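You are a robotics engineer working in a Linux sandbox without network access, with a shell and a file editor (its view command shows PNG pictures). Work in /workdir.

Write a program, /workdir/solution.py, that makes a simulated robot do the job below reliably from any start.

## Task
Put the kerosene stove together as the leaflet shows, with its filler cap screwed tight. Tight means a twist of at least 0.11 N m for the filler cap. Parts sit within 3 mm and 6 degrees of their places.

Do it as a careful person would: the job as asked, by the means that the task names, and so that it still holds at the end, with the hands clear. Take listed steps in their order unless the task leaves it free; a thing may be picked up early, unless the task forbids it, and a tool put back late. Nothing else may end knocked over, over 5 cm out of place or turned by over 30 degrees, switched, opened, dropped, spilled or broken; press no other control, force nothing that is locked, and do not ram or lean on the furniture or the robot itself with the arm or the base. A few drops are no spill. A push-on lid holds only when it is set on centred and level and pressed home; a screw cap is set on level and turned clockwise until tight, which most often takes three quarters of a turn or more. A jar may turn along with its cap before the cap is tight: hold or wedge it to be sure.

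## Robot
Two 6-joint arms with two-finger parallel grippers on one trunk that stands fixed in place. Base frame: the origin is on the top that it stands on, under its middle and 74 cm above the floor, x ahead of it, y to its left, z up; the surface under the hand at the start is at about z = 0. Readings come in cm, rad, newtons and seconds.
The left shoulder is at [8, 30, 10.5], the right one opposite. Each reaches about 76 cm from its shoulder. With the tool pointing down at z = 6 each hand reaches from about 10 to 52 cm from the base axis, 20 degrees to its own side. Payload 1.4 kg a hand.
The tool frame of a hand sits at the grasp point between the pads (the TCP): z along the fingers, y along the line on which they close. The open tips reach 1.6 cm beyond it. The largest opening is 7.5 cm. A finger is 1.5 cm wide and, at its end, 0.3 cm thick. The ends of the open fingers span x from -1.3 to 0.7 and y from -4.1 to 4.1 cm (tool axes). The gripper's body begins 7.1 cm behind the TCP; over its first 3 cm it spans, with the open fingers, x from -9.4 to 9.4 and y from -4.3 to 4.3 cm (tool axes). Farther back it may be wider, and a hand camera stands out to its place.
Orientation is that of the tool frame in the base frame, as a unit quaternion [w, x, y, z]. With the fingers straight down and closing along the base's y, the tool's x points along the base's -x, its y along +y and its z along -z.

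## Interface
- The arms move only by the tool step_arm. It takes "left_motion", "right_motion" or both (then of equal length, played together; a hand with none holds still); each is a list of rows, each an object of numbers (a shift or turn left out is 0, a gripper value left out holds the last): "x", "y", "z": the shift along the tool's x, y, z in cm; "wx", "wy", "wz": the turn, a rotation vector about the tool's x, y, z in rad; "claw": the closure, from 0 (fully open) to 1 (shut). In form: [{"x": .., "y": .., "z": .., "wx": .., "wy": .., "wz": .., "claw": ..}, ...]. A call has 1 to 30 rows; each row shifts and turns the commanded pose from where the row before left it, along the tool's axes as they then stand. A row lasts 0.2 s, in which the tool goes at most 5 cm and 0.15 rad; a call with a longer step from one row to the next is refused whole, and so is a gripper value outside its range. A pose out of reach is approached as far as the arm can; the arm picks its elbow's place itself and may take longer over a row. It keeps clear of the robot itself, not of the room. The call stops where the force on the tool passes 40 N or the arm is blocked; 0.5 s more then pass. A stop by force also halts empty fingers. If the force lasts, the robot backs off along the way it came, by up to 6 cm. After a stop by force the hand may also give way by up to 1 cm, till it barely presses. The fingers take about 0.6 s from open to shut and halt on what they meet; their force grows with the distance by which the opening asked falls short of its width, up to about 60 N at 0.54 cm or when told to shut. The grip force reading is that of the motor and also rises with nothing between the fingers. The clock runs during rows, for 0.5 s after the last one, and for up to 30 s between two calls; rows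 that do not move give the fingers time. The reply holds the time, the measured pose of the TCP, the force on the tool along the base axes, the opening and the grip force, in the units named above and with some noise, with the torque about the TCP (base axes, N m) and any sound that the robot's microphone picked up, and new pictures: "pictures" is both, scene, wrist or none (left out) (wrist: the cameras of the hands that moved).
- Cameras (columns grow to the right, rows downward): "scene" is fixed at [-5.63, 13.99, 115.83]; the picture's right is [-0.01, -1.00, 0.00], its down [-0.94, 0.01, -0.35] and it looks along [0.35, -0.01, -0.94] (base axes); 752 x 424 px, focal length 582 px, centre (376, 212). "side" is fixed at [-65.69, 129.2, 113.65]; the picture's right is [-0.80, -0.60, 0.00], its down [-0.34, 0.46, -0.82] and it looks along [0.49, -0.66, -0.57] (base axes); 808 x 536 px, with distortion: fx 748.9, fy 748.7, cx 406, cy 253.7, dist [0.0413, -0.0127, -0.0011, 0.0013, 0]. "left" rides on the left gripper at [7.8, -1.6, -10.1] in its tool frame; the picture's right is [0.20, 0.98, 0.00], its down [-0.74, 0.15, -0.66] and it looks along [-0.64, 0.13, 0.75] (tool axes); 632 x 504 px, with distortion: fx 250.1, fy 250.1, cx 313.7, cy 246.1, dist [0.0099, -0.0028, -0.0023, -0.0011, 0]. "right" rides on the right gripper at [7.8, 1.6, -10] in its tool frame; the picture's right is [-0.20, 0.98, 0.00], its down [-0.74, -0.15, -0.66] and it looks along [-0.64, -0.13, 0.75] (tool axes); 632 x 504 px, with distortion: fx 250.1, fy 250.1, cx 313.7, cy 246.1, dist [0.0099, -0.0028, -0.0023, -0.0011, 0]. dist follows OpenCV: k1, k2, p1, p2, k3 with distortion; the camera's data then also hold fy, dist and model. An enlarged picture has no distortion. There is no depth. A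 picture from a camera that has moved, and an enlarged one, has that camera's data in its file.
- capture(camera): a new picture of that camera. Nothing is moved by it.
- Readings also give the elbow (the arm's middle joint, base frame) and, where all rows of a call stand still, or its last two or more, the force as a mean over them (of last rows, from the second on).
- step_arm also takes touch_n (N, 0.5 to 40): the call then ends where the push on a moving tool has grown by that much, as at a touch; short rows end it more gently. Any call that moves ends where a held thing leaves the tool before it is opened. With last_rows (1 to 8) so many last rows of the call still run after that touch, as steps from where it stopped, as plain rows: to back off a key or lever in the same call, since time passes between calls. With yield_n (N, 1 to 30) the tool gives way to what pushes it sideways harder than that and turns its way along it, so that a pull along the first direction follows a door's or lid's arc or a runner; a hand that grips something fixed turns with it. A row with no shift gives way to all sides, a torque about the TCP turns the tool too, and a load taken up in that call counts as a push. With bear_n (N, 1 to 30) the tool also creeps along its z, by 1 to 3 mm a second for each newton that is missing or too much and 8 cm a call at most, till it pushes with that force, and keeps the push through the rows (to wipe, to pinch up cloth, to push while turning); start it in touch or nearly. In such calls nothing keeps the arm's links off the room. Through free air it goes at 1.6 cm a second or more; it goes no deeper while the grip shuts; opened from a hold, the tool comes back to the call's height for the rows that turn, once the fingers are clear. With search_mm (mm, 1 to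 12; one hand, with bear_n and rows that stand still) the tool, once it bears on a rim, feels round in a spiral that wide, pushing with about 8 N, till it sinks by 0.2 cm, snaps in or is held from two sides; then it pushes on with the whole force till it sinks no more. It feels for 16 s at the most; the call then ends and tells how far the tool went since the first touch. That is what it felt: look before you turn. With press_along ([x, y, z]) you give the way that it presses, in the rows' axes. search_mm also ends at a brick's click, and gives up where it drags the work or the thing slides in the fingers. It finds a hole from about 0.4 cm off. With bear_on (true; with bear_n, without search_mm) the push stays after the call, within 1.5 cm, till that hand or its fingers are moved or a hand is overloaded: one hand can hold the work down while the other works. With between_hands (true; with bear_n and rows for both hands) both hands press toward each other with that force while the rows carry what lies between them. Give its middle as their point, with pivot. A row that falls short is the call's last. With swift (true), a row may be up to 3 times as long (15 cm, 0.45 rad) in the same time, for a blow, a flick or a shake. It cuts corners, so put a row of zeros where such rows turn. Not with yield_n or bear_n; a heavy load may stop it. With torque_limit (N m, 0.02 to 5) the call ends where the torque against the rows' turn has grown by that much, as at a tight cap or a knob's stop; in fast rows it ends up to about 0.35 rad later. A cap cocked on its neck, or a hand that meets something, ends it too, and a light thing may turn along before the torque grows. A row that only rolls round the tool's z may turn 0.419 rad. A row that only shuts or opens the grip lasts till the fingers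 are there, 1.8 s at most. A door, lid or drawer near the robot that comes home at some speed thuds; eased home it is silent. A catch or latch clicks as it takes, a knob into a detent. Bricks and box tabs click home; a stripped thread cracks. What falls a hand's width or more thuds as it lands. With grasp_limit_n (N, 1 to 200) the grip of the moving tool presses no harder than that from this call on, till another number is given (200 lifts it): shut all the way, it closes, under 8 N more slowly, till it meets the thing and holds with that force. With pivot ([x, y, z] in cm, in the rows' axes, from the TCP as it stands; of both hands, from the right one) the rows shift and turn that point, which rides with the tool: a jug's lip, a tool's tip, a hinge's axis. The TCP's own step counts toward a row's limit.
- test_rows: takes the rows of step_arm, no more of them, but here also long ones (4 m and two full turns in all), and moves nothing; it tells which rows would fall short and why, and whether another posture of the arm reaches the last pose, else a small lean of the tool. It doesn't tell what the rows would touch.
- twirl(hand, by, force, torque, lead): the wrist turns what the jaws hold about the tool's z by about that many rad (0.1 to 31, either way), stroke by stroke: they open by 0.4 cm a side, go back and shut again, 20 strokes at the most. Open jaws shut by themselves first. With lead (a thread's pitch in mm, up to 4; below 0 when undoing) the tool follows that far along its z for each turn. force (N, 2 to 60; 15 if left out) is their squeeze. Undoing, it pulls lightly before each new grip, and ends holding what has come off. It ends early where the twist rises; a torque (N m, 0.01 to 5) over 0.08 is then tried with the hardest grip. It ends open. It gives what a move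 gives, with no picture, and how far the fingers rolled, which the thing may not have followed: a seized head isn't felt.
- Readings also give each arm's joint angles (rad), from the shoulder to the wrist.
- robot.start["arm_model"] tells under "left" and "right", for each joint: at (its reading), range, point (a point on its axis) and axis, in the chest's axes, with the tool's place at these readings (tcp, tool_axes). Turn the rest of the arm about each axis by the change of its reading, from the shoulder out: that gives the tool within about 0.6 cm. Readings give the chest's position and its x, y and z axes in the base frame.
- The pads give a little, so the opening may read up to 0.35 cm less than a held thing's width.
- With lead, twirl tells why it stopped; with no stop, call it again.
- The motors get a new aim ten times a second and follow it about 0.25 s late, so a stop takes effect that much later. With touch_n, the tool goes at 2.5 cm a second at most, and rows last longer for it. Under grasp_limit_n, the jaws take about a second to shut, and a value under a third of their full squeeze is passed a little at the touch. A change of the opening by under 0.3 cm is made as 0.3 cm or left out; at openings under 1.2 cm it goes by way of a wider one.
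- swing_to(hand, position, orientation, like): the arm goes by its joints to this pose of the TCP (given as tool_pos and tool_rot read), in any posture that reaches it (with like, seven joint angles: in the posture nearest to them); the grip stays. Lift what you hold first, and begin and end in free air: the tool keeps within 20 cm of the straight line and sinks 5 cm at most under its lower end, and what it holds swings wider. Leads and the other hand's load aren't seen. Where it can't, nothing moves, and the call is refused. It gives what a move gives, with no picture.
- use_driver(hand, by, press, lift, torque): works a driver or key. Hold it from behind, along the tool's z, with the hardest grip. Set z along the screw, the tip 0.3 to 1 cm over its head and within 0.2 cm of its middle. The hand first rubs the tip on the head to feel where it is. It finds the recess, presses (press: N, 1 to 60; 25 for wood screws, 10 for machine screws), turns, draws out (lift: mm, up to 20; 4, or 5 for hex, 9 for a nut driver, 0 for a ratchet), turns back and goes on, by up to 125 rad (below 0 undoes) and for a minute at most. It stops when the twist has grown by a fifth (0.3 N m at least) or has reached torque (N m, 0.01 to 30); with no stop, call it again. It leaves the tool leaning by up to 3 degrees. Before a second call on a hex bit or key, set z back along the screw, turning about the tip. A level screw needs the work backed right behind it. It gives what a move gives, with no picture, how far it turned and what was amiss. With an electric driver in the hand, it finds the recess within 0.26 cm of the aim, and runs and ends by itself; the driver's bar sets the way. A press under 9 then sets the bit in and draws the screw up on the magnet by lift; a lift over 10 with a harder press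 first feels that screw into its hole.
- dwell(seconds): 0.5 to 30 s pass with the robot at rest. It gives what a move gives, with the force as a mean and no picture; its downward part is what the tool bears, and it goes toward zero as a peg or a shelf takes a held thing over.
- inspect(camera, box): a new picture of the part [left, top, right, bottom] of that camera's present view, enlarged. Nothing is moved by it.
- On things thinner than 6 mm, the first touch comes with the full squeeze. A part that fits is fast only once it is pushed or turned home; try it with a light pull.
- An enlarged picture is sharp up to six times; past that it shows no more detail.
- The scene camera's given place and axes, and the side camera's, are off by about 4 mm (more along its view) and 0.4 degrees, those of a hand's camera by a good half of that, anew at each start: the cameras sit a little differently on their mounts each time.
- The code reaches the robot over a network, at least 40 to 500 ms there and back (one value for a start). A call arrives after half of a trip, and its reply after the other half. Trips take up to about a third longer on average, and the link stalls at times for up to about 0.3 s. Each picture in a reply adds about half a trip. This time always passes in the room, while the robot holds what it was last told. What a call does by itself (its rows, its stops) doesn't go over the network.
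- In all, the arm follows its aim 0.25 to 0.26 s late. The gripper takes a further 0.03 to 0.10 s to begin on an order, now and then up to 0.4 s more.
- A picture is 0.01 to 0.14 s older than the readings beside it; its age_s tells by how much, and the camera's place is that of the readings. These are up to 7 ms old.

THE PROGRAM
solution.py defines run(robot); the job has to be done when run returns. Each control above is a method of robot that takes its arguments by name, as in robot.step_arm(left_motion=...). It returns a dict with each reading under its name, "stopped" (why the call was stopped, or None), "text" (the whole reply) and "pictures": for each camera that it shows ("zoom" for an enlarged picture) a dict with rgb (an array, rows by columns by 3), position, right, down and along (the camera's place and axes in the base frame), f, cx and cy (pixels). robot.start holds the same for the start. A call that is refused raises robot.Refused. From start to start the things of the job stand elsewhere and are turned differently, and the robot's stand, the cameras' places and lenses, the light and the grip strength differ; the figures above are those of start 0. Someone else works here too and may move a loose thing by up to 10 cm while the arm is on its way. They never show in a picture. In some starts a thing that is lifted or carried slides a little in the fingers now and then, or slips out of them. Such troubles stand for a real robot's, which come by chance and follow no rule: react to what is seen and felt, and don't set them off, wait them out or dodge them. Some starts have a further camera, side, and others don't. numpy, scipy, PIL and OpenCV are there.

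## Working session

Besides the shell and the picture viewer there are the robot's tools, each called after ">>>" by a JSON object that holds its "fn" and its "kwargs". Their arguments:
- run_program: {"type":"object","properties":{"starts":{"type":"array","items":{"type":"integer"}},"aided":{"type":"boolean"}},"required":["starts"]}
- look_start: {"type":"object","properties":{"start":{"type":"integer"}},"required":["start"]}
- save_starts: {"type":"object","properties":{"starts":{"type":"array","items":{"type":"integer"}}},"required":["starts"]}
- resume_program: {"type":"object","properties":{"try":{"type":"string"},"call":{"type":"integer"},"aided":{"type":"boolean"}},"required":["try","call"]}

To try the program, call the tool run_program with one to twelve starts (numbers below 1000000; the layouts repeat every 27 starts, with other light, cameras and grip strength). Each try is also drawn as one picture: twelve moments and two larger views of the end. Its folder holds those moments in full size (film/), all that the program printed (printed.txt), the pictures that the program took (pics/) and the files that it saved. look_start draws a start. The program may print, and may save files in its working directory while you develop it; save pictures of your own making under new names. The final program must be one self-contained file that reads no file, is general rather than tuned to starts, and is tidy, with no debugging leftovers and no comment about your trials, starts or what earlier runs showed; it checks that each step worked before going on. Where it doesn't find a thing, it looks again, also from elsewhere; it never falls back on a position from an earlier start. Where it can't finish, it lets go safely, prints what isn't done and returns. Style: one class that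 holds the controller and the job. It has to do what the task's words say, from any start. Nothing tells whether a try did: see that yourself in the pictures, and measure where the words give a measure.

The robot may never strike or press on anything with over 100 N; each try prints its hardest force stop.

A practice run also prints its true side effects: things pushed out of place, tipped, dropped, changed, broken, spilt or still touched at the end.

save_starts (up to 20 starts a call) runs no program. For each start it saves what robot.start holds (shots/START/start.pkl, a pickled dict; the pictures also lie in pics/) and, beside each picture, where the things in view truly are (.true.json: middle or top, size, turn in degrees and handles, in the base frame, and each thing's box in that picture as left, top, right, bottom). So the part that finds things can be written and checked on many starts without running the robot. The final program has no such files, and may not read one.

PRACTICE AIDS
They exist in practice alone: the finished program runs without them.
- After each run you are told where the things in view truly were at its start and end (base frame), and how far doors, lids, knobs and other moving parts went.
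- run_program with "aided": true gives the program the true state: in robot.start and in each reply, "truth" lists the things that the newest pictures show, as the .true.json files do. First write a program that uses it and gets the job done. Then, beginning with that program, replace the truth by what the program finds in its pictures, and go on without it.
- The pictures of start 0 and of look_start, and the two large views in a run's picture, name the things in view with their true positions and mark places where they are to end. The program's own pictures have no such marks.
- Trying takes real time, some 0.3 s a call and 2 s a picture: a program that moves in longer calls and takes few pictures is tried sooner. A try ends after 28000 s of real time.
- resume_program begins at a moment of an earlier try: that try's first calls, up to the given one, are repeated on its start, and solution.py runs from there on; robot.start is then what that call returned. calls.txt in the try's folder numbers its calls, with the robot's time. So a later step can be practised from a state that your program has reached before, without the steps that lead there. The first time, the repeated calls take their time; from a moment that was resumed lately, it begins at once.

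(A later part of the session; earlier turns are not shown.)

```bash
cd /workdir; cat solution.py; wc -l w/src/*.py; ls runs | tail -20
```

```text
import sys,time; sys.path.insert(0,'/workdir/w')
from stove import *
from px import Proxy
np.set_printoptions(suppress=True,linewidth=200)
def run(robot):
    so=sys.stdout; sys.stdout=open('log.txt','w')
    b=StoveBuilder(Proxy(robot))
    try:
        for a in b.arms: b.unfold(a)
        b.survey()
        for k,(things,seats) in enumerate(b.steps()):
            things=list(things); n=len(things)
            while things and (k!=1 or len(things)>5):
                b.mount(things,seats)
    except Trouble as e: print('TROUBLE',e); so.write(f'TROUBLE {e}\n')
    finally: print('cpu',time.process_time()); sys.stdout.flush(); sys.stdout=so
  637 w/src/a_base.py
  375 w/src/b_est.py
  125 w/src/c_motion.py
  151 w/src/d_plan.py
  149 w/src/e_job.py
 1437 total
008_start21
008_start23
008_start6
009_start12
009_start21
010_start0
010_start1
010_start11
010_start13
010_start14
010_start15
010_start3
010_start4
010_start5
010_start7
010_start8
010_start9
011_start11
011_start3
011_start5
```

```bash
cd /workdir; cat w/src/a_base.py
```

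```text
"""Puts the kerosene stove together with two arms.

Every thing on the table is a known shape.  Its outline is matched to the edges in the
pictures, and one Kalman filter holds the poses of all things together with the errors
of the arms and cameras.  Lengths are in cm, angles in rad, poses are 4x4 matrices.
"""
from itertools import product

import cv2
import numpy as np
from scipy.sparse.csgraph import dijkstra
from scipy.spatial.transform import Rotation

cv2.setNumThreads(1)


class Record:
    """A bundle of named values."""

    def __init__(self, **values):
        self.__dict__.update(values)


# ---------------------------------------------------------------- poses

def turn(axis, angle):
    """Turn about x, y or z (0, 1, 2); an array of angles gives an array of poses."""
    angle = np.asarray(angle, float)
    out = np.zeros(angle.shape + (4, 4))
    a, b = (axis + 1) % 3, (axis + 2) % 3
    out[..., axis, axis] = out[..., 3, 3] = 1
    out[..., a, a] = out[..., b, b] = np.cos(angle)
    out[..., b, a] = np.sin(angle)
    out[..., a, b] = -np.sin(angle)
    return out


def shift(x=0.0, y=0.0, z=0.0):
    out = np.eye(4)
    out[:3, 3] = x, y, z
    return out


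def planar(x, y, yaw=0.0, z=0.0):
    return shift(x, y, z) @ turn(2, yaw)


def inverse(pose):
    return np.linalg.inv(pose)


def to_pose(step):
    """Pose of a step given as rotation vector and shift."""
    out = shift(*step[3:])
    out[:3, :3] = Rotation.from_rotvec(step[:3]).as_matrix()
    return out


def to_step(pose):
    return np.concatenate([Rotation.from_matrix(pose[..., :3, :3]).as_rotvec(), pose[..., :3, 3]], -1)


def apply(pose, points):
    return np.asarray(points, float) @ np.swapaxes(pose[..., :3, :3], -1, -2) + (
        pose[..., None, :3, 3] if pose.ndim > 2 else pose[:3, 3])


def adjoint(pose):
    """Carries a small step from the pose's own axes into those it is given in."""
    out = np.zeros((6, 6))
    out[:3, :3] = out[3:, 3:] = pose[:3, :3]
    out[3:, :3] = np.cross(pose[:3, 3], pose[:3, :3].T).T
    return out


def lean(pose):
    """Angle between a pose's z axis and the vertical."""
    return np.arccos(np.clip(pose[..., 2, 2], -1, 1))


def polar(radius, angle):
    return radius * np.cos(angle), radius * np.sin(angle)


def length(vectors):
    return np.linalg.norm(vectors, axis=-1)


# ---------------------------------------------------------------- the arms

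SHOULDER = {"left": (6.0, 30.0, 10.5), "right": (6.0, -30.0, 10.5)}
SHOULDER_OFFSET, UPPER_ARM, FOREARM, ELBOW_BEND, WRIST = 2.0, 26.4, 25.224, 0.2402, 7.4
TOOL = (4.4, 0.0, 16.63)
JOINT_AXES = (2, 1, 1, 1, 0, 2)
JOINT_LOW = np.array([-2.58, -1.536, 0.4, -1.536, -1.45, -2.059])
JOINT_HIGH = np.array([2.58, 2.059, 3.0, 1.536, 1.45, 2.059])
JOINT_LAG = np.array([0.0045, 0.010, 0.009, 0.008, 0.005, 0.006])
JOINT_SCATTER = np.array([0.002, 0.002, 0.002, 0.0015, 0.0012, 0.0015])
JOINT_PLAY = 0.003
ENCODER_STEP = np.radians(0.1)
TUCKED = np.array([0.0, -0.45, 1.45, 1.4, 0.0, 0.0])
PARKED = {"left": np.array([2.35, 0.1, 1.3, 1.2, 0.0, 0.0]), "right": np.array([-2.35, 0.1, 1.3, 1.2, 0.0, 0.0])}
FULL_OPENING = 7.5
ROW_SHIFT, ROW_TURN = 4.95, 0.148


def links(side, joints):
    """Frames of the six links and of the tool, for one posture or an array of them."""
    q = np.moveaxis(np.asarray(joints, float), -1, 0)
    base = shift(*SHOULDER[side]) @ turn(2, q[0])
    upper = base @ shift(SHOULDER_OFFSET) @ turn(1, q[1])
    fore = upper @ shift(z=UPPER_ARM) @ turn(1, q[2] - ELBOW_BEND)
    pitch = fore @ shift(z=FOREARM) @ turn(1, q[3] + ELBOW_BEND)
    yaw = pitch @ shift(z=WRIST) @ turn(0, q[4])
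    roll = yaw @ turn(2, q[5])
    return base, upper, fore, pitch, yaw, roll, roll @ shift(*TOOL)


def tool_pose(side, joints):
    return links(side, joints)[-1]


def joint_screws(side, joints):
    """The small step of the hand, in base axes, that each joint makes."""
    return np.stack([adjoint(frame)[:, axis] for frame, axis in zip(links(side, joints), JOINT_AXES)], 1)


def solve_joints(side, pose):
    """Joint angles for tool poses; not a number where a pose is too far away."""
    axes = pose[..., :3, :3]
    wrist = pose[..., :3, 3] - axes @ TOOL - SHOULDER[side]
    pan = np.arctan2(wrist[..., 1], wrist[..., 0])
    local = turn(2, -pan) @ pose
    pitch = np.arctan2(local[..., 0, 2], local[..., 2, 2])
    pitch = (pitch + 1.5) % (2 * np.pi) - 1.5
    yaw = -np.arcsin(np.clip(local[..., 1, 2], -1, 1))
    rest = turn(0, -yaw) @ turn(1, -pitch) @ local
    out = length(wrist[..., :2]) - SHOULDER_OFFSET - WRIST * np.sin(pitch)
    up = wrist[..., 2] - WRIST * np.cos(pitch)
    cosine = (out ** 2 + up ** 2 - UPPER_ARM ** 2 - FOREARM ** 2) / (2 * UPPER_ARM * FOREARM)
    bend = np.arccos(np.where(abs(cosine) < 1, cosine, np.nan))
    upper = np.arctan2(out, up) - np.arctan2(FOREARM * np.sin(bend), UPPER_ARM + FOREARM * np.cos(bend))
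    elbow = bend + ELBOW_BEND
    return np.stack([pan, upper, elbow, pitch - upper - elbow, yaw,
                     np.arctan2(rest[..., 1, 0], rest[..., 0, 0])], -1)


def joint_room(joints):
    """Distance of postures from the nearest joint stop."""
    return np.nan_to_num(np.minimum(joints - JOINT_LOW, JOINT_HIGH - joints).min(-1), nan=-1.0)


def gravity_load(side, joints):
    """Rough share of the arm's weight on shoulder, elbow and wrist."""
    _, upper, fore, pitch, _, _, tool = links(side, joints)
    ahead = [*polar(1, joints[0]), 0]
    shoulder, elbow, wrist = (frame[:3, 3] @ ahead for frame in (upper, fore, pitch))
    hand = apply(tool, (-3, 0, -13)) @ ahead
    return np.array([hand + 0.8 * wrist + 1.5 * elbow - 3.3 * shoulder,
                     hand + 0.6 * wrist - 1.6 * elbow, hand - wrist]) / 30


def read_tool(reply, side):
    pose = shift(*reply[side + "_tool_pos"])
    pose[:3, :3] = Rotation.from_quat(np.roll(reply[side + "_tool_rot"], -1)).as_matrix()
    return pose


def read_joints(reply, side):
    angles = reply[side + "_joint angles"]
    sign = -1 if side == "left" else 1
    return np.array([sign * angles[0], angles[1], angles[3], angles[4],
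                     sign * (angles[5] - np.pi / 2), sign * angles[6]])


def wrist_reach(joints):
    """Distance of the wrist from the axis of the arm's base; near zero, rows cannot steer the arm."""
    upper, fore, pitch = np.moveaxis(np.cumsum(joints[..., 1:4], -1), -1, 0)
    return SHOULDER_OFFSET + UPPER_ARM * np.sin(upper) + FOREARM * np.sin(fore - ELBOW_BEND) + WRIST * np.sin(pitch)


def raised(side, joints, height):
    """A posture with the hand so much higher, and as little turned as the joints allow."""
    above = solve_joints(side, shift(z=height) @ tool_pose(side, joints))
    if np.isnan(above).any() or wrist_reach(above) < 6:
        above = joints - (0, height / 45, 0, 0, 0, 0)
    return np.clip(above, np.minimum(JOINT_LOW + 0.08, joints), np.maximum(JOINT_HIGH - 0.08, joints))


def densely(postures, step):
    return np.vstack([postures[:1]] + [np.linspace(a, b, int(abs(b - a).max() / step) + 2)[1:]
                                       for a, b in zip(postures, postures[1:])])


def paced(side, postures, pace):
    """Postures for successive rows along a way, starting and ending gently; pace 1 is the top speed."""
    dense = densely(postures, 0.03)
    poses = tool_pose(side, dense)
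    steps = to_step(inverse(poses[:-1]) @ poses[1:])
    effort = np.maximum(length(steps[:, :3]) / ROW_TURN, length(steps[:, 3:]) / ROW_SHIFT) / pace
    effort = np.cumsum(np.r_[0, np.maximum(effort, abs(np.diff(dense, axis=0)).max(1) / 0.3) + 1e-9])
    count = int(effort[-1] + 1 + min(effort[-1], 2))
    speeds = np.minimum(np.minimum(np.arange(1, count + 1) / 2, np.arange(count, 0, -1) / 3), 1)
    reached = np.cumsum(np.r_[0, speeds]) / speeds.sum() * effort[-1]
    return np.stack([np.interp(reached, effort, joint) for joint in dense.T], 1)


def rows_between(start, end):
    """Rows of step_arm that take the commanded pose from one place to another."""
    step = to_step(inverse(start) @ end)
    count = int(max(length(step[:3]) / ROW_TURN, length(step[3:]) / ROW_SHIFT)) + 1
    poses = np.array([to_pose(step * k / count) for k in range(count + 1)])
    return [dict(zip(("wx", "wy", "wz", "x", "y", "z"), row.tolist())) for row in to_step(inverse(poses[:-1]) @ poses[1:])]


# ---------------------------------------------------------------- shapes

def make_shape(rings=(), lines=(), rods=(), solids=(), boxes=(), spacing=0.25):
    """A thing in its own axes.

    Edges: rings (x, y, r, z), lines (start, end), sides of rods (x, y, r, z0, z1).
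    Matter: solids (x, y, inner r, outer r, z0, z1), boxes (pose, half sizes).
    """
    points, tangents = [np.zeros((0, 3))], [np.zeros((0, 3))]
    for x, y, radius, z in rings:
        angles = np.linspace(0, 2 * np.pi, int(np.clip(2 * np.pi * radius / spacing, 16, 72)), endpoint=False)
        points.append(np.c_[(*polar(radius, angles), 0 * angles)] + (x, y, z))
        tangents.append(np.c_[(*polar(1, angles + np.pi / 2), 0 * angles)])
    for start, end in lines:
        on_line, along = sample_line(start, end, spacing)
        points.append(on_line)
        tangents.append(along)
    solids = np.array(solids, float).reshape(-1, 6)
    pieces = [np.vstack([np.c_[(*polar(outer, np.arange(12) * np.pi / 6), np.full(12, z))] + (x, y, 0)
                         for z in (z0, z1)]) for x, y, _, outer, z0, z1 in solids]
    pieces += [apply(pose, np.array(list(product((-1, 1), repeat=3))) * half) for pose, half in boxes]
    hull = np.vstack(pieces or points)
    return Record(points=np.vstack(points), tangents=np.vstack(tangents), rods=rods, solids=solids, boxes=boxes,
                  spacing=spacing, pieces=pieces, hull=hull, radius=length(hull[:, :2]).max(), height=hull[:, 2].max())


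def sample_line(start, end, spacing):
    span = np.subtract(end, start, dtype=float)
    count = int(np.clip(length(span) / spacing, 2, 30))
    return start + (np.arange(count)[:, None] + 0.5) / count * span, np.tile(span / length(span), (count, 1))


def frame_lines(half_x, half_y, z, pose=np.eye(4)):
    corners = apply(pose, [(half_x * a, half_y * b, z) for a, b in ((-1, -1), (1, -1), (1, 1), (-1, 1))])
    return list(zip(corners, np.roll(corners, 1, 0)))


def block_lines(half_x, half_y, height):
    posts = [((half_x * a, half_y * b, 0), (half_x * a, half_y * b, height)) for a, b in product((-1, 1), repeat=2)]
    return frame_lines(half_x, half_y, 0) + frame_lines(half_x, half_y, height) + posts


def block(half_x, half_y, z0, z1, pose=np.eye(4)):
    return pose @ shift(z=(z0 + z1) / 2), np.array([half_x, half_y, (z1 - z0) / 2])


def sleeve_shape(inner, outer, height):
    return make_shape(rings=[(0, 0, r, z) for r in (inner, outer) for z in (0, height)],
                      rods=[(0, 0, outer, 0, height)], solids=[(0, 0, inner, outer, 0, height)])


def rack_shape(half_x, half_y, height):
    return make_shape(lines=block_lines(half_x, half_y, height), boxes=[block(half_x, half_y, 0, height)], spacing=0.5)


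def finger_shape(opening):
    """The outline of the two fingers as the hand's camera sees it."""
    lines = []
    for side in (-1, 1):
        corners = [(x, side * (opening / 2 + y), z) for x, y, z in FINGER_OUTLINE]
        lines += list(zip(corners, corners[1:]))
    return make_shape(lines=lines)


FINGER_OUTLINE = ((-4.19, 0, -3.6), (-1.65, 0, 0.19), (-0.44, 0, 1.57), (0.58, 0, 1.6), (0.72, 0.23, 1.49),
                  (0.86, 0.64, -1.39), (1.01, 1.73, -4.4))
FINGER_TIP = 1.6

BURNER_TOP, NECK_TOP, SOCKET_TOP = 8.7, 10.4, 9.14
CAP_SEAT, WICK_SEAT, LEG_SEAT = 9.35, 6.1, 6.1
FILLER = (0.0, -10.13)
WICK_HOLES = [polar(4.26, np.radians(22.5 + 45 * k)) for k in range(8)]
SOCKETS = [polar(9.93, np.radians(90 + 120 * k)) for k in range(3)]
SLOTS = [turn(2, np.radians(30 + 120 * k)) @ shift(9.33) for k in range(3)]
WICK_RACK_HOLES = [(3.6 * (i - 1.5), 4.4 * (j - 0.5)) for j in range(2) for i in range(4)]
LEG_RACK_HOLES = [(4.0 * (i - 1), 0.0) for i in range(3)]
RACK_FLOOR = 0.82
LEAFLET_BOARD = shift(z=0.5) @ turn(1, -np.radians(60)) @ shift(14.8)

SHAPES = {
    "tank": make_shape(
        rings=[(0, 0, 12, 6.07), (0, 0, 8.04, 6.07), (0, 0, 8.04, 8.7), (0, 0, 7.05, 9.41), (0, 0, 7.33, 8.7),
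               (0, 0, 5.22, 9.38), (0, 0, 5.49, 8.7), (0, 0, 2.18, 9.64), (0, 0, 2.42, 8.7),
               (*FILLER, 0.78, NECK_TOP), (*FILLER, 1.38, 9.33)]
        + [(*at, 0.65, 8.62) for at in WICK_HOLES]
        + [(*at, r, z) for at in SOCKETS for r, z in ((1.13, SOCKET_TOP), (0.72, 9.05))],
        rods=[(*at, 1.13, 6.07, SOCKET_TOP) for at in SOCKETS + [FILLER]],
        solids=[(0, 0, 0, 12, 0, 6.07), (0, 0, 0, 8.04, 6, 8.6), (0, 0, 7.0, 7.1, 8.5, 9.41),
                (0, 0, 5.17, 5.27, 8.5, 9.38), (0, 0, 0, 2.18, 8.5, 9.64), (*FILLER, 0, 1.0, 6, NECK_TOP),
                (*FILLER, 0, 1.38, 9.1, 9.33)] + [(*at, 0, 1.13, 6, 9.02) for at in SOCKETS]),
    "plate": make_shape(
        rings=[(0, 0, 12.5, 2.1), (0, 0, 12.2, 2.1), (0, 0, 12.5, 0), (0, 0, 6.55, 0.5), (0, 0, 6.55, 0)]
        + [(*at, 0.5, 0.5) for at in SOCKETS],
        lines=[line for slot in SLOTS for half in ((2.26, 0.68), (2.56, 0.97)) for line in frame_lines(*half, 1.26, slot)],
        solids=[(0, 0, 12.2, 12.5, 0, 2.1), (0, 0, 6.55, 12.5, 0, 0.5)],
        boxes=[block(2.56, 0.97, 0.4, 1.26, slot) for slot in SLOTS], spacing=0.35),
    "drum": sleeve_shape(7.52, 7.8, 7.8),
    "wide sleeve": sleeve_shape(5.63, 5.92, 9.8),
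    "narrow sleeve": sleeve_shape(2.53, 2.82, 11.4),
    "spreader": make_shape(rings=[(0, 0, 3.58, 1.3), (0, 0, 0.79, 1.47), (0, 0, 0.7, 2.97)],
                           rods=[(0, 0, 0.79, 1.47, 2.8)],
                           solids=[(0, 0, 0, 3.58, 1.0, 1.3), (0, 0, 0, 0.79, 0, 2.9), (0, 0, 0, 2.3, 0, 1.0)]),
    "cap": make_shape(rings=[(0, 0, 1.52, 1.46), (0, 0, 1.57, 0)], rods=[(0, 0, 1.57, 0, 1.3)],
                      solids=[(0, 0, 0, 1.57, 0, 1.4)], spacing=0.2),
    "wick tube": make_shape(rings=[(0, 0, 0.6, 0), (0, 0, 0.59, 5.55), (0, 0, 0.47, 6.22)],
                            rods=[(0, 0, 0.6, 0, 5.55), (0, 0, 0.5, 5.6, 6.2)],
                            solids=[(0, 0, 0, 0.6, 0, 5.55), (0, 0, 0, 0.5, 5.4, 6.2)], spacing=0.15),
    "leg": make_shape(rings=[(0, 0, 0.7, 0), (0, 0, 0.7, 13.45), (0, 0, 0.4, 13.45)],
                      rods=[(0, 0, 0.7, 0, 13.45), (0, 0, 0.4, 13.45, 14.3)],
                      solids=[(0, 0, 0, 0.7, 0, 13.45), (0, 0, 0, 0.38, 13.3, 14.7)], spacing=0.2),
    "support": make_shape(lines=block_lines(2.15, 0.56, 3.3) + frame_lines(1.97, 0.36, 3.6),
                          boxes=[block(2.15, 0.56, 0, 3.3), block(1.97, 0.36, 3.2, 3.6)], spacing=0.2),
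    "wick rack": rack_shape(7.4, 4.0, 2.4),
    "leg rack": rack_shape(6.2, 2.7, 3.4),
    "leaflet": make_shape(lines=frame_lines(14.8, 20.7, 0, LEAFLET_BOARD),
                          boxes=[block(14.8, 20.7, -0.4, 0, LEAFLET_BOARD)], spacing=0.8),
    "wall": make_shape(boxes=[block(5, 150, 0, 150, shift(23))]),
< truncated lines 333-354 >
...  dx, dy = polar(radius, np.arctan2(toward[1], toward[0]) + side * np.arccos(radius / length(toward)))
            on_line, along = sample_line((x + dx, y + dy, z0), (x + dx, y + dy, z1), shape.spacing)
            points.append(on_line)
            tangents.append(along)
    return np.vstack(points), np.vstack(tangents)


def hidden_by(shape, points, eye, skin=0.03):
    """Which points the shape's matter hides from the eye (all in the shape's axes)."""
    rays = eye - points
    hidden = np.zeros(len(points), bool)
    if len(shape.solids):
        x, y, inner, outer, z0, z1 = shape.solids.T
        rise = np.where(abs(rays[:, 2:]) < 1e-6, 1e-6, rays[:, 2:])
        ends = (z0 + skin - points[:, 2:]) / rise, (z1 - skin - points[:, 2:]) / rise
        near, far = np.maximum(np.minimum(*ends), 0), np.minimum(np.maximum(*ends), 1)
        dx, dy = points[:, :1] - x, points[:, 1:2] - y
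        a = rays[:, :1] ** 2 + rays[:, 1:2] ** 2 + 1e-9
        b = dx * rays[:, :1] + dy * rays[:, 1:2]
        least, first, last = (a * u * u + 2 * b * u + dx * dx + dy * dy for u in (np.clip(-b / a, near, far), near, far))
        hidden |= ((near < far) & (least < (outer - skin) ** 2) & (np.maximum(first, last) > (inner + skin) ** 2)).any(1)
    for pose, half in shape.boxes:
        start, ray = apply(inverse(pose), points), rays @ pose[:3, :3]
        ray = np.where(abs(ray) < 1e-6, 1e-6, ray)
        ends = (skin - half - start) / ray, (half - skin - start) / ray
        hidden |= np.maximum(np.minimum(*ends).max(1), 0) < np.minimum(np.maximum(*ends).min(1), 1)
    return hidden


def distance_to(shape, points):
    """Signed distance from points in the shape's axes to its matter."""
    def outside(beyond):
        return length(np.maximum(beyond, 0)) + np.minimum(beyond.max(-1), 0)

    least = np.full(len(points), np.inf)
    for x, y, inner, outer, z0, z1 in shape.solids:
        radius = np.hypot(points[:, 0] - x, points[:, 1] - y)
        across = np.maximum(radius - outer, inner - radius) if inner else radius - outer
        least = np.minimum(least, outside(np.c_[across, np.maximum(z0 - points[:, 2], points[:, 2] - z1)]))
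    for pose, half in shape.boxes:
        least = np.minimum(least, outside(abs(apply(inverse(pose), points)) - half))
    return least


def hand_balls(opening):
    """Balls (x, y, z, r) in tool axes that cover the gripper."""
    balls = [(x, y, -7.9, 2.2) for x in (-7.8, -4.4, -1.0) for y in (-2.7, 0, 2.7)]
    balls += [(-4.4, 0, z, 3.1) for z in (-11.5, -15, -18.5)] + [(x, 0, -12, 1.4) for x in (0, 2, 4, 6)]
    balls += [(8.5, y, -10.9, 2.0) for y in (-1.7, 1.7)]
    for z, back, thick in FINGER_SECTIONS:
        r = thick / 2
        for x in np.linspace(back + r, 0.8 - r, int((0.8 - back - thick) / max(0.45, 1.4 * r)) + 2):
            balls += [(x, side * (opening / 2 + r), z, r) for side in (-1, 1)]
    return np.array(balls)


def shape_balls(shape, spacing=1.5):
    """Balls that cover the walls of a shape."""
    def levels(low, high):
        return np.linspace(low, high, int((high - low) / spacing) + 2)

    points = [apply(pose, list(product(*(levels(-h, h) for h in half)))) for pose, half in shape.boxes]
    for x, y, inner, outer, z0, z1 in shape.solids:
        for radius, z in product(levels(inner, outer) if outer - inner > 2 else [outer], levels(z0, z1)):
            angles = np.linspace(0, 2 * np.pi, int(2 * np.pi * radius / spacing) + 2)[1:]
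            points.append(np.c_[(*polar(radius, angles), 0 * angles)] + (x, y, z))
    points = np.vstack(points)
    return np.c_[points, np.full(len(points), 0.2)]


def moved_balls(pose, balls):
    centres = apply(pose, balls[:, :3])
    return np.concatenate([centres, np.broadcast_to(balls[:, 3:], centres.shape[:-1] + (1,))], -1)


def arm_balls(side, joints, in_hand):
    """Balls in base axes that cover an arm and what is in its hand, for each of these postures."""
    _, upper, fore, pitch, _, _, tool = links(side, joints)
    return np.concatenate([moved_balls(tool, in_hand), moved_balls(pitch, WRIST_BALLS),
                           moved_balls(fore, FOREARM_BALLS), moved_balls(upper, UPPER_ARM_BALLS)], -2)


FINGER_SECTIONS = ((1.45, -0.55, 0.3), (1.0, -0.95, 0.4), (0.45, -1.45, 0.5), (-0.2, -2.1, 0.58), (-0.95, -2.75, 0.68),
                   (-1.8, -3.5, 0.9), (-2.8, -4.5, 1.25), (-4.0, -5.7, 1.7), (-5.3, -8.0, 2.2), (-6.8, -9.7, 2.5))
WRIST_BALLS = np.array([(0, 0, 0, 3.5), (-4.5, 0, 3, 3), (-3.5, 0, WRIST, 3.3), (-7, 0, WRIST, 3.5)])
FOREARM_BALLS = np.array([(-0.08 * (FOREARM - z), 0, z, 4.2) for z in (0, 5, 10, 15, 20)])
UPPER_ARM_BALLS = np.array([(0, 0, z, 3.5) for z in (14, 18, 22)])


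# ---------------------------------------------------------------- pictures

def camera_pose(picture):
    u, _, v = np.linalg.svd(np.c_[picture["right"], picture["down"], picture["along"]])
    pose = shift(*picture["position"])
    pose[:3, :3] = u @ v
    return pose


def make_view(picture, camera):
    return Record(rgb=picture["rgb"], camera=camera, dist=picture.get("dist"), blocked=None,
                  focal=np.array([picture["f"], picture.get("fy", picture["f"])], float),
                  centre=np.array([picture["cx"], picture["cy"]], float) - 0.5)


def project(view, points):
    """Pixels of points given in the camera's axes."""
    flat = points[..., :2] / np.maximum(points[..., 2:], 1e-3)
    if view.dist is not None:
        k1, k2, p1, p2 = view.dist[:4]
        x, y = flat[..., 0], flat[..., 1]
        square = np.minimum(x * x + y * y, 4)
        gain = 1 + k1 * square + k2 * square ** 2
        flat = np.stack([x * gain + 2 * p1 * x * y + p2 * (square + 2 * x * x),
                         y * gain + p1 * (square + 2 * y * y) + 2 * p2 * x * y], -1)
    return view.centre + view.focal * flat


def pick_pixels(image, pixels):
    """Image values at an array of rows of pixels."""
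    return cv2.remap(image, pixels.astype(np.float32), None, cv2.INTER_LINEAR)


def channel_mean(image):
    return (image[..., 0] + image[..., 1] + image[..., 2]) / 3


def gradients(rgb):
    """Colour gradients along columns and rows, relative to the brightness nearby."""
    image = cv2.GaussianBlur(rgb.astype(np.float32), (0, 0), 0.9)
    level = cv2.blur(channel_mean(image), (31, 31))[..., None] + 25
    return cv2.Sobel(image, -1, 1, 0, scale=1 / 8) / level, cv2.Sobel(image, -1, 0, 1, scale=1 / 8) / level


def edge_field(gx, gy, faint=0.03):
    """Direction of the edges as a doubled angle, of length one at a clear edge."""
    xx, xy, yy = channel_mean(gx * gx), channel_mean(gx * gy), channel_mean(gy * gy)
    return np.dstack([xx - yy, 2 * xy]) / (xx + yy + faint ** 2)[..., None]


def doubled(normals):
    return np.c_[normals[:, 0] ** 2 - normals[:, 1] ** 2, 2 * normals[:, 0] * normals[:, 1]]


def edge_geometry(view, pose, points, tangents):
    """Pixels and normals of edge points, and how the pixels move with a small step of the pose."""
    pixels = project(view, apply(pose, points))
    moves = np.stack([project(view, apply(pose, points + 1e-3 * axis)) - pixels for axis in np.eye(3)], -1) * 1e3
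    along = np.einsum("nij,nj->ni", moves, tangents)
    normals = np.c_[-along[:, 1], along[:, 0]] / (length(along)[:, None] + 1e-9)
    return pixels, normals, np.concatenate([np.cross(points[:, None], moves), moves], -1)


def nearest_edges(grads, pixels, normals, reach):
    """Offset along each normal to the best edge within reach, and that edge's weight."""
    offsets = np.arange(-np.ceil(2 * reach) - 1, np.ceil(2 * reach) + 2) / 2
    line = pixels[:, None] + offsets[:, None] * normals[:, None]
    aside = np.c_[normals[:, 1], -normals[:, 0]][:, None]
    gx, gy = (sum(pick_pixels(grad, line + k * aside) for k in (-1.2, 0, 1.2)) / 3 for grad in grads)
    across = np.sqrt(channel_mean((gx * normals[:, None, :1] + gy * normals[:, None, 1:]) ** 2))
    whole = np.sqrt(channel_mean(gx * gx + gy * gy))
    middle = across[:, 1:-1]
    peak = (middle >= across[:, :-2]) & (middle > across[:, 2:]) & (middle > 0.012) & (middle > 0.85 * whole[:, 1:-1])
    merit = peak * np.sqrt(middle) * np.exp(-(offsets[1:-1] / reach) ** 2)
    best, rows = merit.argmax(1) + 1, np.arange(len(pixels))
    before, at, after = (across[rows, best + k] for k in (-1, 0, 1))
    found = merit.max(1) > 0
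    offset = offsets[best] + 0.25 * (before - after) / np.minimum(before - 2 * at + after, -1e-9)
    return np.where(found, offset, 0), found * np.minimum(at / 0.04, 1)


def search_step(field, pixels, normals, moves, spread):
    """The step of a pose, drawn from its covariance, that lays its outline best on the edges."""
    every = slice(None, None, len(pixels) // 250 + 1)
    pixels, wanted, moves = pixels[every], doubled(normals[every]).astype(np.float32), moves[every]
    root = np.linalg.cholesky(spread)
    scale = np.sqrt(((moves @ root) ** 2).sum((1, 2)).mean())
    slopes = np.concatenate([moves @ root, pixels[..., None]], -1).transpose(1, 0, 2).astype(np.float32)
    random = np.random.default_rng(0)
    draws = random.normal(size=(int(np.clip(30 * scale ** 2, 300, 5000)), 6)) * 1.4
    for blur in [b for b in (5.0, 3.0) if scale > 2 * b] + [2.0, 1.3, 0.8, 0.8]:
        spots = slopes @ np.c_[draws, np.ones(len(draws))].T.astype(np.float32)
        found = cv2.remap(cv2.GaussianBlur(field, (0, 0), blur), spots[0], spots[1], cv2.INTER_LINEAR)
        merit = (wanted[:, 0] @ found[..., 0] + wanted[:, 1] @ found[..., 1]) / len(wanted)
        best = draws[np.argsort(0.002 * (draws ** 2).sum(1) - merit)[:16]]
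        draws = np.vstack([best, np.repeat(best, 40, 0) + random.normal(size=(640, 6)) * min(0.6, blur / scale)])
    return root @ best[0]


def match_outline(view, pose, spread, points, tangents):
    """Fits edge points to a view, starting from a pose in camera axes with the given covariance.

    Returns the step to the best pose, the information gained and the share of points on an edge.
    """
    pixels, normals, moves = edge_geometry(view, pose, points, tangents)
    doubt = np.sqrt(np.einsum("nij,jk,nik->n", moves, spread, moves).mean())
    margin = 3.5 * doubt + 25
    low = np.maximum(pixels.min(0) - margin, 0).astype(int)
    high = (pixels.max(0) + margin).astype(int)
    grads = gradients(view.rgb[low[1]:high[1], low[0]:high[0]])
    step = search_step(edge_field(*grads), pixels - low, normals, moves, spread) if doubt > 1 else np.zeros(6)
    prior = np.linalg.inv(spread)
    for reach in (3.5, 2.5, 2.0, 1.5, 1.5):
        pixels, normals, moves = edge_geometry(view, pose @ to_pose(step), points, tangents)
        offset, strength = nearest_edges(grads, pixels - low, normals, reach)
        slopes = np.einsum("ni,nij->nj", normals, moves)
        change = np.zeros(6)
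        for _ in range(4):
            weight = strength / (1 + ((offset - slopes @ change) / (0.35 * reach)) ** 2)
            information = slopes.T @ (slopes * weight[:, None])
            change = np.linalg.solve(information + prior, slopes.T @ (weight * offset) - prior @ step)
        step = step + change
    share = np.mean(np.sqrt(strength) * (abs(offset - slopes @ change) < 0.9))
    return Record(step=step, information=information, share=share, surprise=step @ prior @ step, count=len(points))


def finger_mask(view, tool, opening):
    """The pixels that the gripper covers; the tool's pose is given in camera axes."""
    bodies = [[(x, y, z) for x in (-9.7, 1.3) for y in (-10, 10) for z in (-5.7, -7.5)]]
    for side, levels in product((-1, 1), (((1.7, -0.8, 0.35), (-1.2, -3.2, 0.8)), ((-1.2, -3.2, 0.8), (-6, -7.5, 2.9)))):
        bodies.append([(x, side * (opening / 2 + y), z) for z, back, thick in levels for x in (back, 0.85)
                       for y in (0, thick)])
    mask = np.zeros(view.rgb.shape[:2], np.uint8)
    for body in bodies:
        cv2.fillConvexPoly(mask, cv2.convexHull(project(view, apply(tool, body)).round().astype(np.int32)), 1)
    return cv2.dilate(mask, np.ones((5, 5), np.uint8)) > 0


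def in_picture(view, pixels, border=4):
    size = np.array(view.rgb.shape[1::-1])
    inside = ((pixels > border) & (pixels < size - 1 - border)).all(-1)
    if view.blocked is not None:
        spot = np.clip(pixels.round(), 0, size - 1).astype(int)
        inside &= ~view.blocked[spot[..., 1], spot[..., 0]]
    return inside


MAP_STEP = 0.3
MAP_X, MAP_Y = np.arange(-18, 90, MAP_STEP), np.arange(-96, 96, MAP_STEP)


def from_above(view, pose, height):
    """A view's picture as a map of the level at this height, at twice the maps' resolution."""
    x, y = np.meshgrid(*(np.linspace(axis[0] - MAP_STEP / 4, axis[-1] + MAP_STEP / 4, len(axis) // 4)
                         for axis in (MAP_X, MAP_Y)))
    size = 2 * len(MAP_X), 2 * len(MAP_Y)
    points = apply(inverse(pose), np.dstack([x, y, np.full_like(x, height)]))
    pixels = np.where(points[..., 2:] > 0.5 * length(points[..., :2])[..., None], project(view, points), -1e5)
    grid = np.dstack(np.meshgrid(*(np.linspace(0, coarse - 1, fine) for coarse, fine in zip(x.shape[::-1], size))))
    pixels = pick_pixels(pixels.astype(np.float32), grid)
    seen = np.ones(view.rgb.shape[:2], np.uint8) if view.blocked is None else np.uint8(~view.blocked)
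    return pick_pixels(view.rgb, pixels), cv2.erode(pick_pixels(seen, pixels), np.ones((7, 7), np.uint8))


def edge_map(view, pose, height):
    """Edge field and colours of a view as seen from above."""
    rgb, seen = from_above(view, pose, height)
    return [cv2.resize(image, (len(MAP_X), len(MAP_Y)), interpolation=cv2.INTER_AREA)
            for image in (edge_field(*gradients(rgb)) * seen[..., None], rgb)]


def level_merit(field, points, tangents, yaw):
    """How well a level outline, turned by yaw, lies on the edges at each place of an edge map."""
    spots = np.round(apply(turn(2, yaw), points)[:, :2] / MAP_STEP).astype(int)
    half, (rows, columns) = abs(spots).max(), field.shape[:2]
    planes = cv2.split(cv2.copyMakeBorder(field, half, half, half, half, cv2.BORDER_CONSTANT))
    merit = np.zeros((rows, columns), np.float32)
    for (x, y), weights in zip(spots + half, doubled(apply(turn(2, yaw + np.pi / 2), tangents)) / len(points)):
        for plane, weight in zip(planes, weights):
            cv2.scaleAdd(plane[y:y + rows, x:x + columns], weight, merit, merit)
    return merit


def peaks(merit, yaws, count, apart=1.5):
    """Poses on the table at the highest peaks of a merit map."""
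    size = int(2 * apart / MAP_STEP) | 1
    rows, columns = np.nonzero((merit >= cv2.dilate(merit, np.ones((size, size), np.uint8))) & (merit > 0.03))
    order = np.argsort(-merit[rows, columns])[:count]
    return [planar(MAP_X[j], MAP_Y[i], yaws[i, j]) for i, j in zip(rows[order], columns[order])]


def paint(mask, points, value):
    """Fills the hull of points of the table in a map."""
    spots = np.round((points[:, :2] - (MAP_X[0], MAP_Y[0])) / MAP_STEP).astype(np.int32)
    cv2.fillConvexPoly(mask, cv2.convexHull(spots), value)
```

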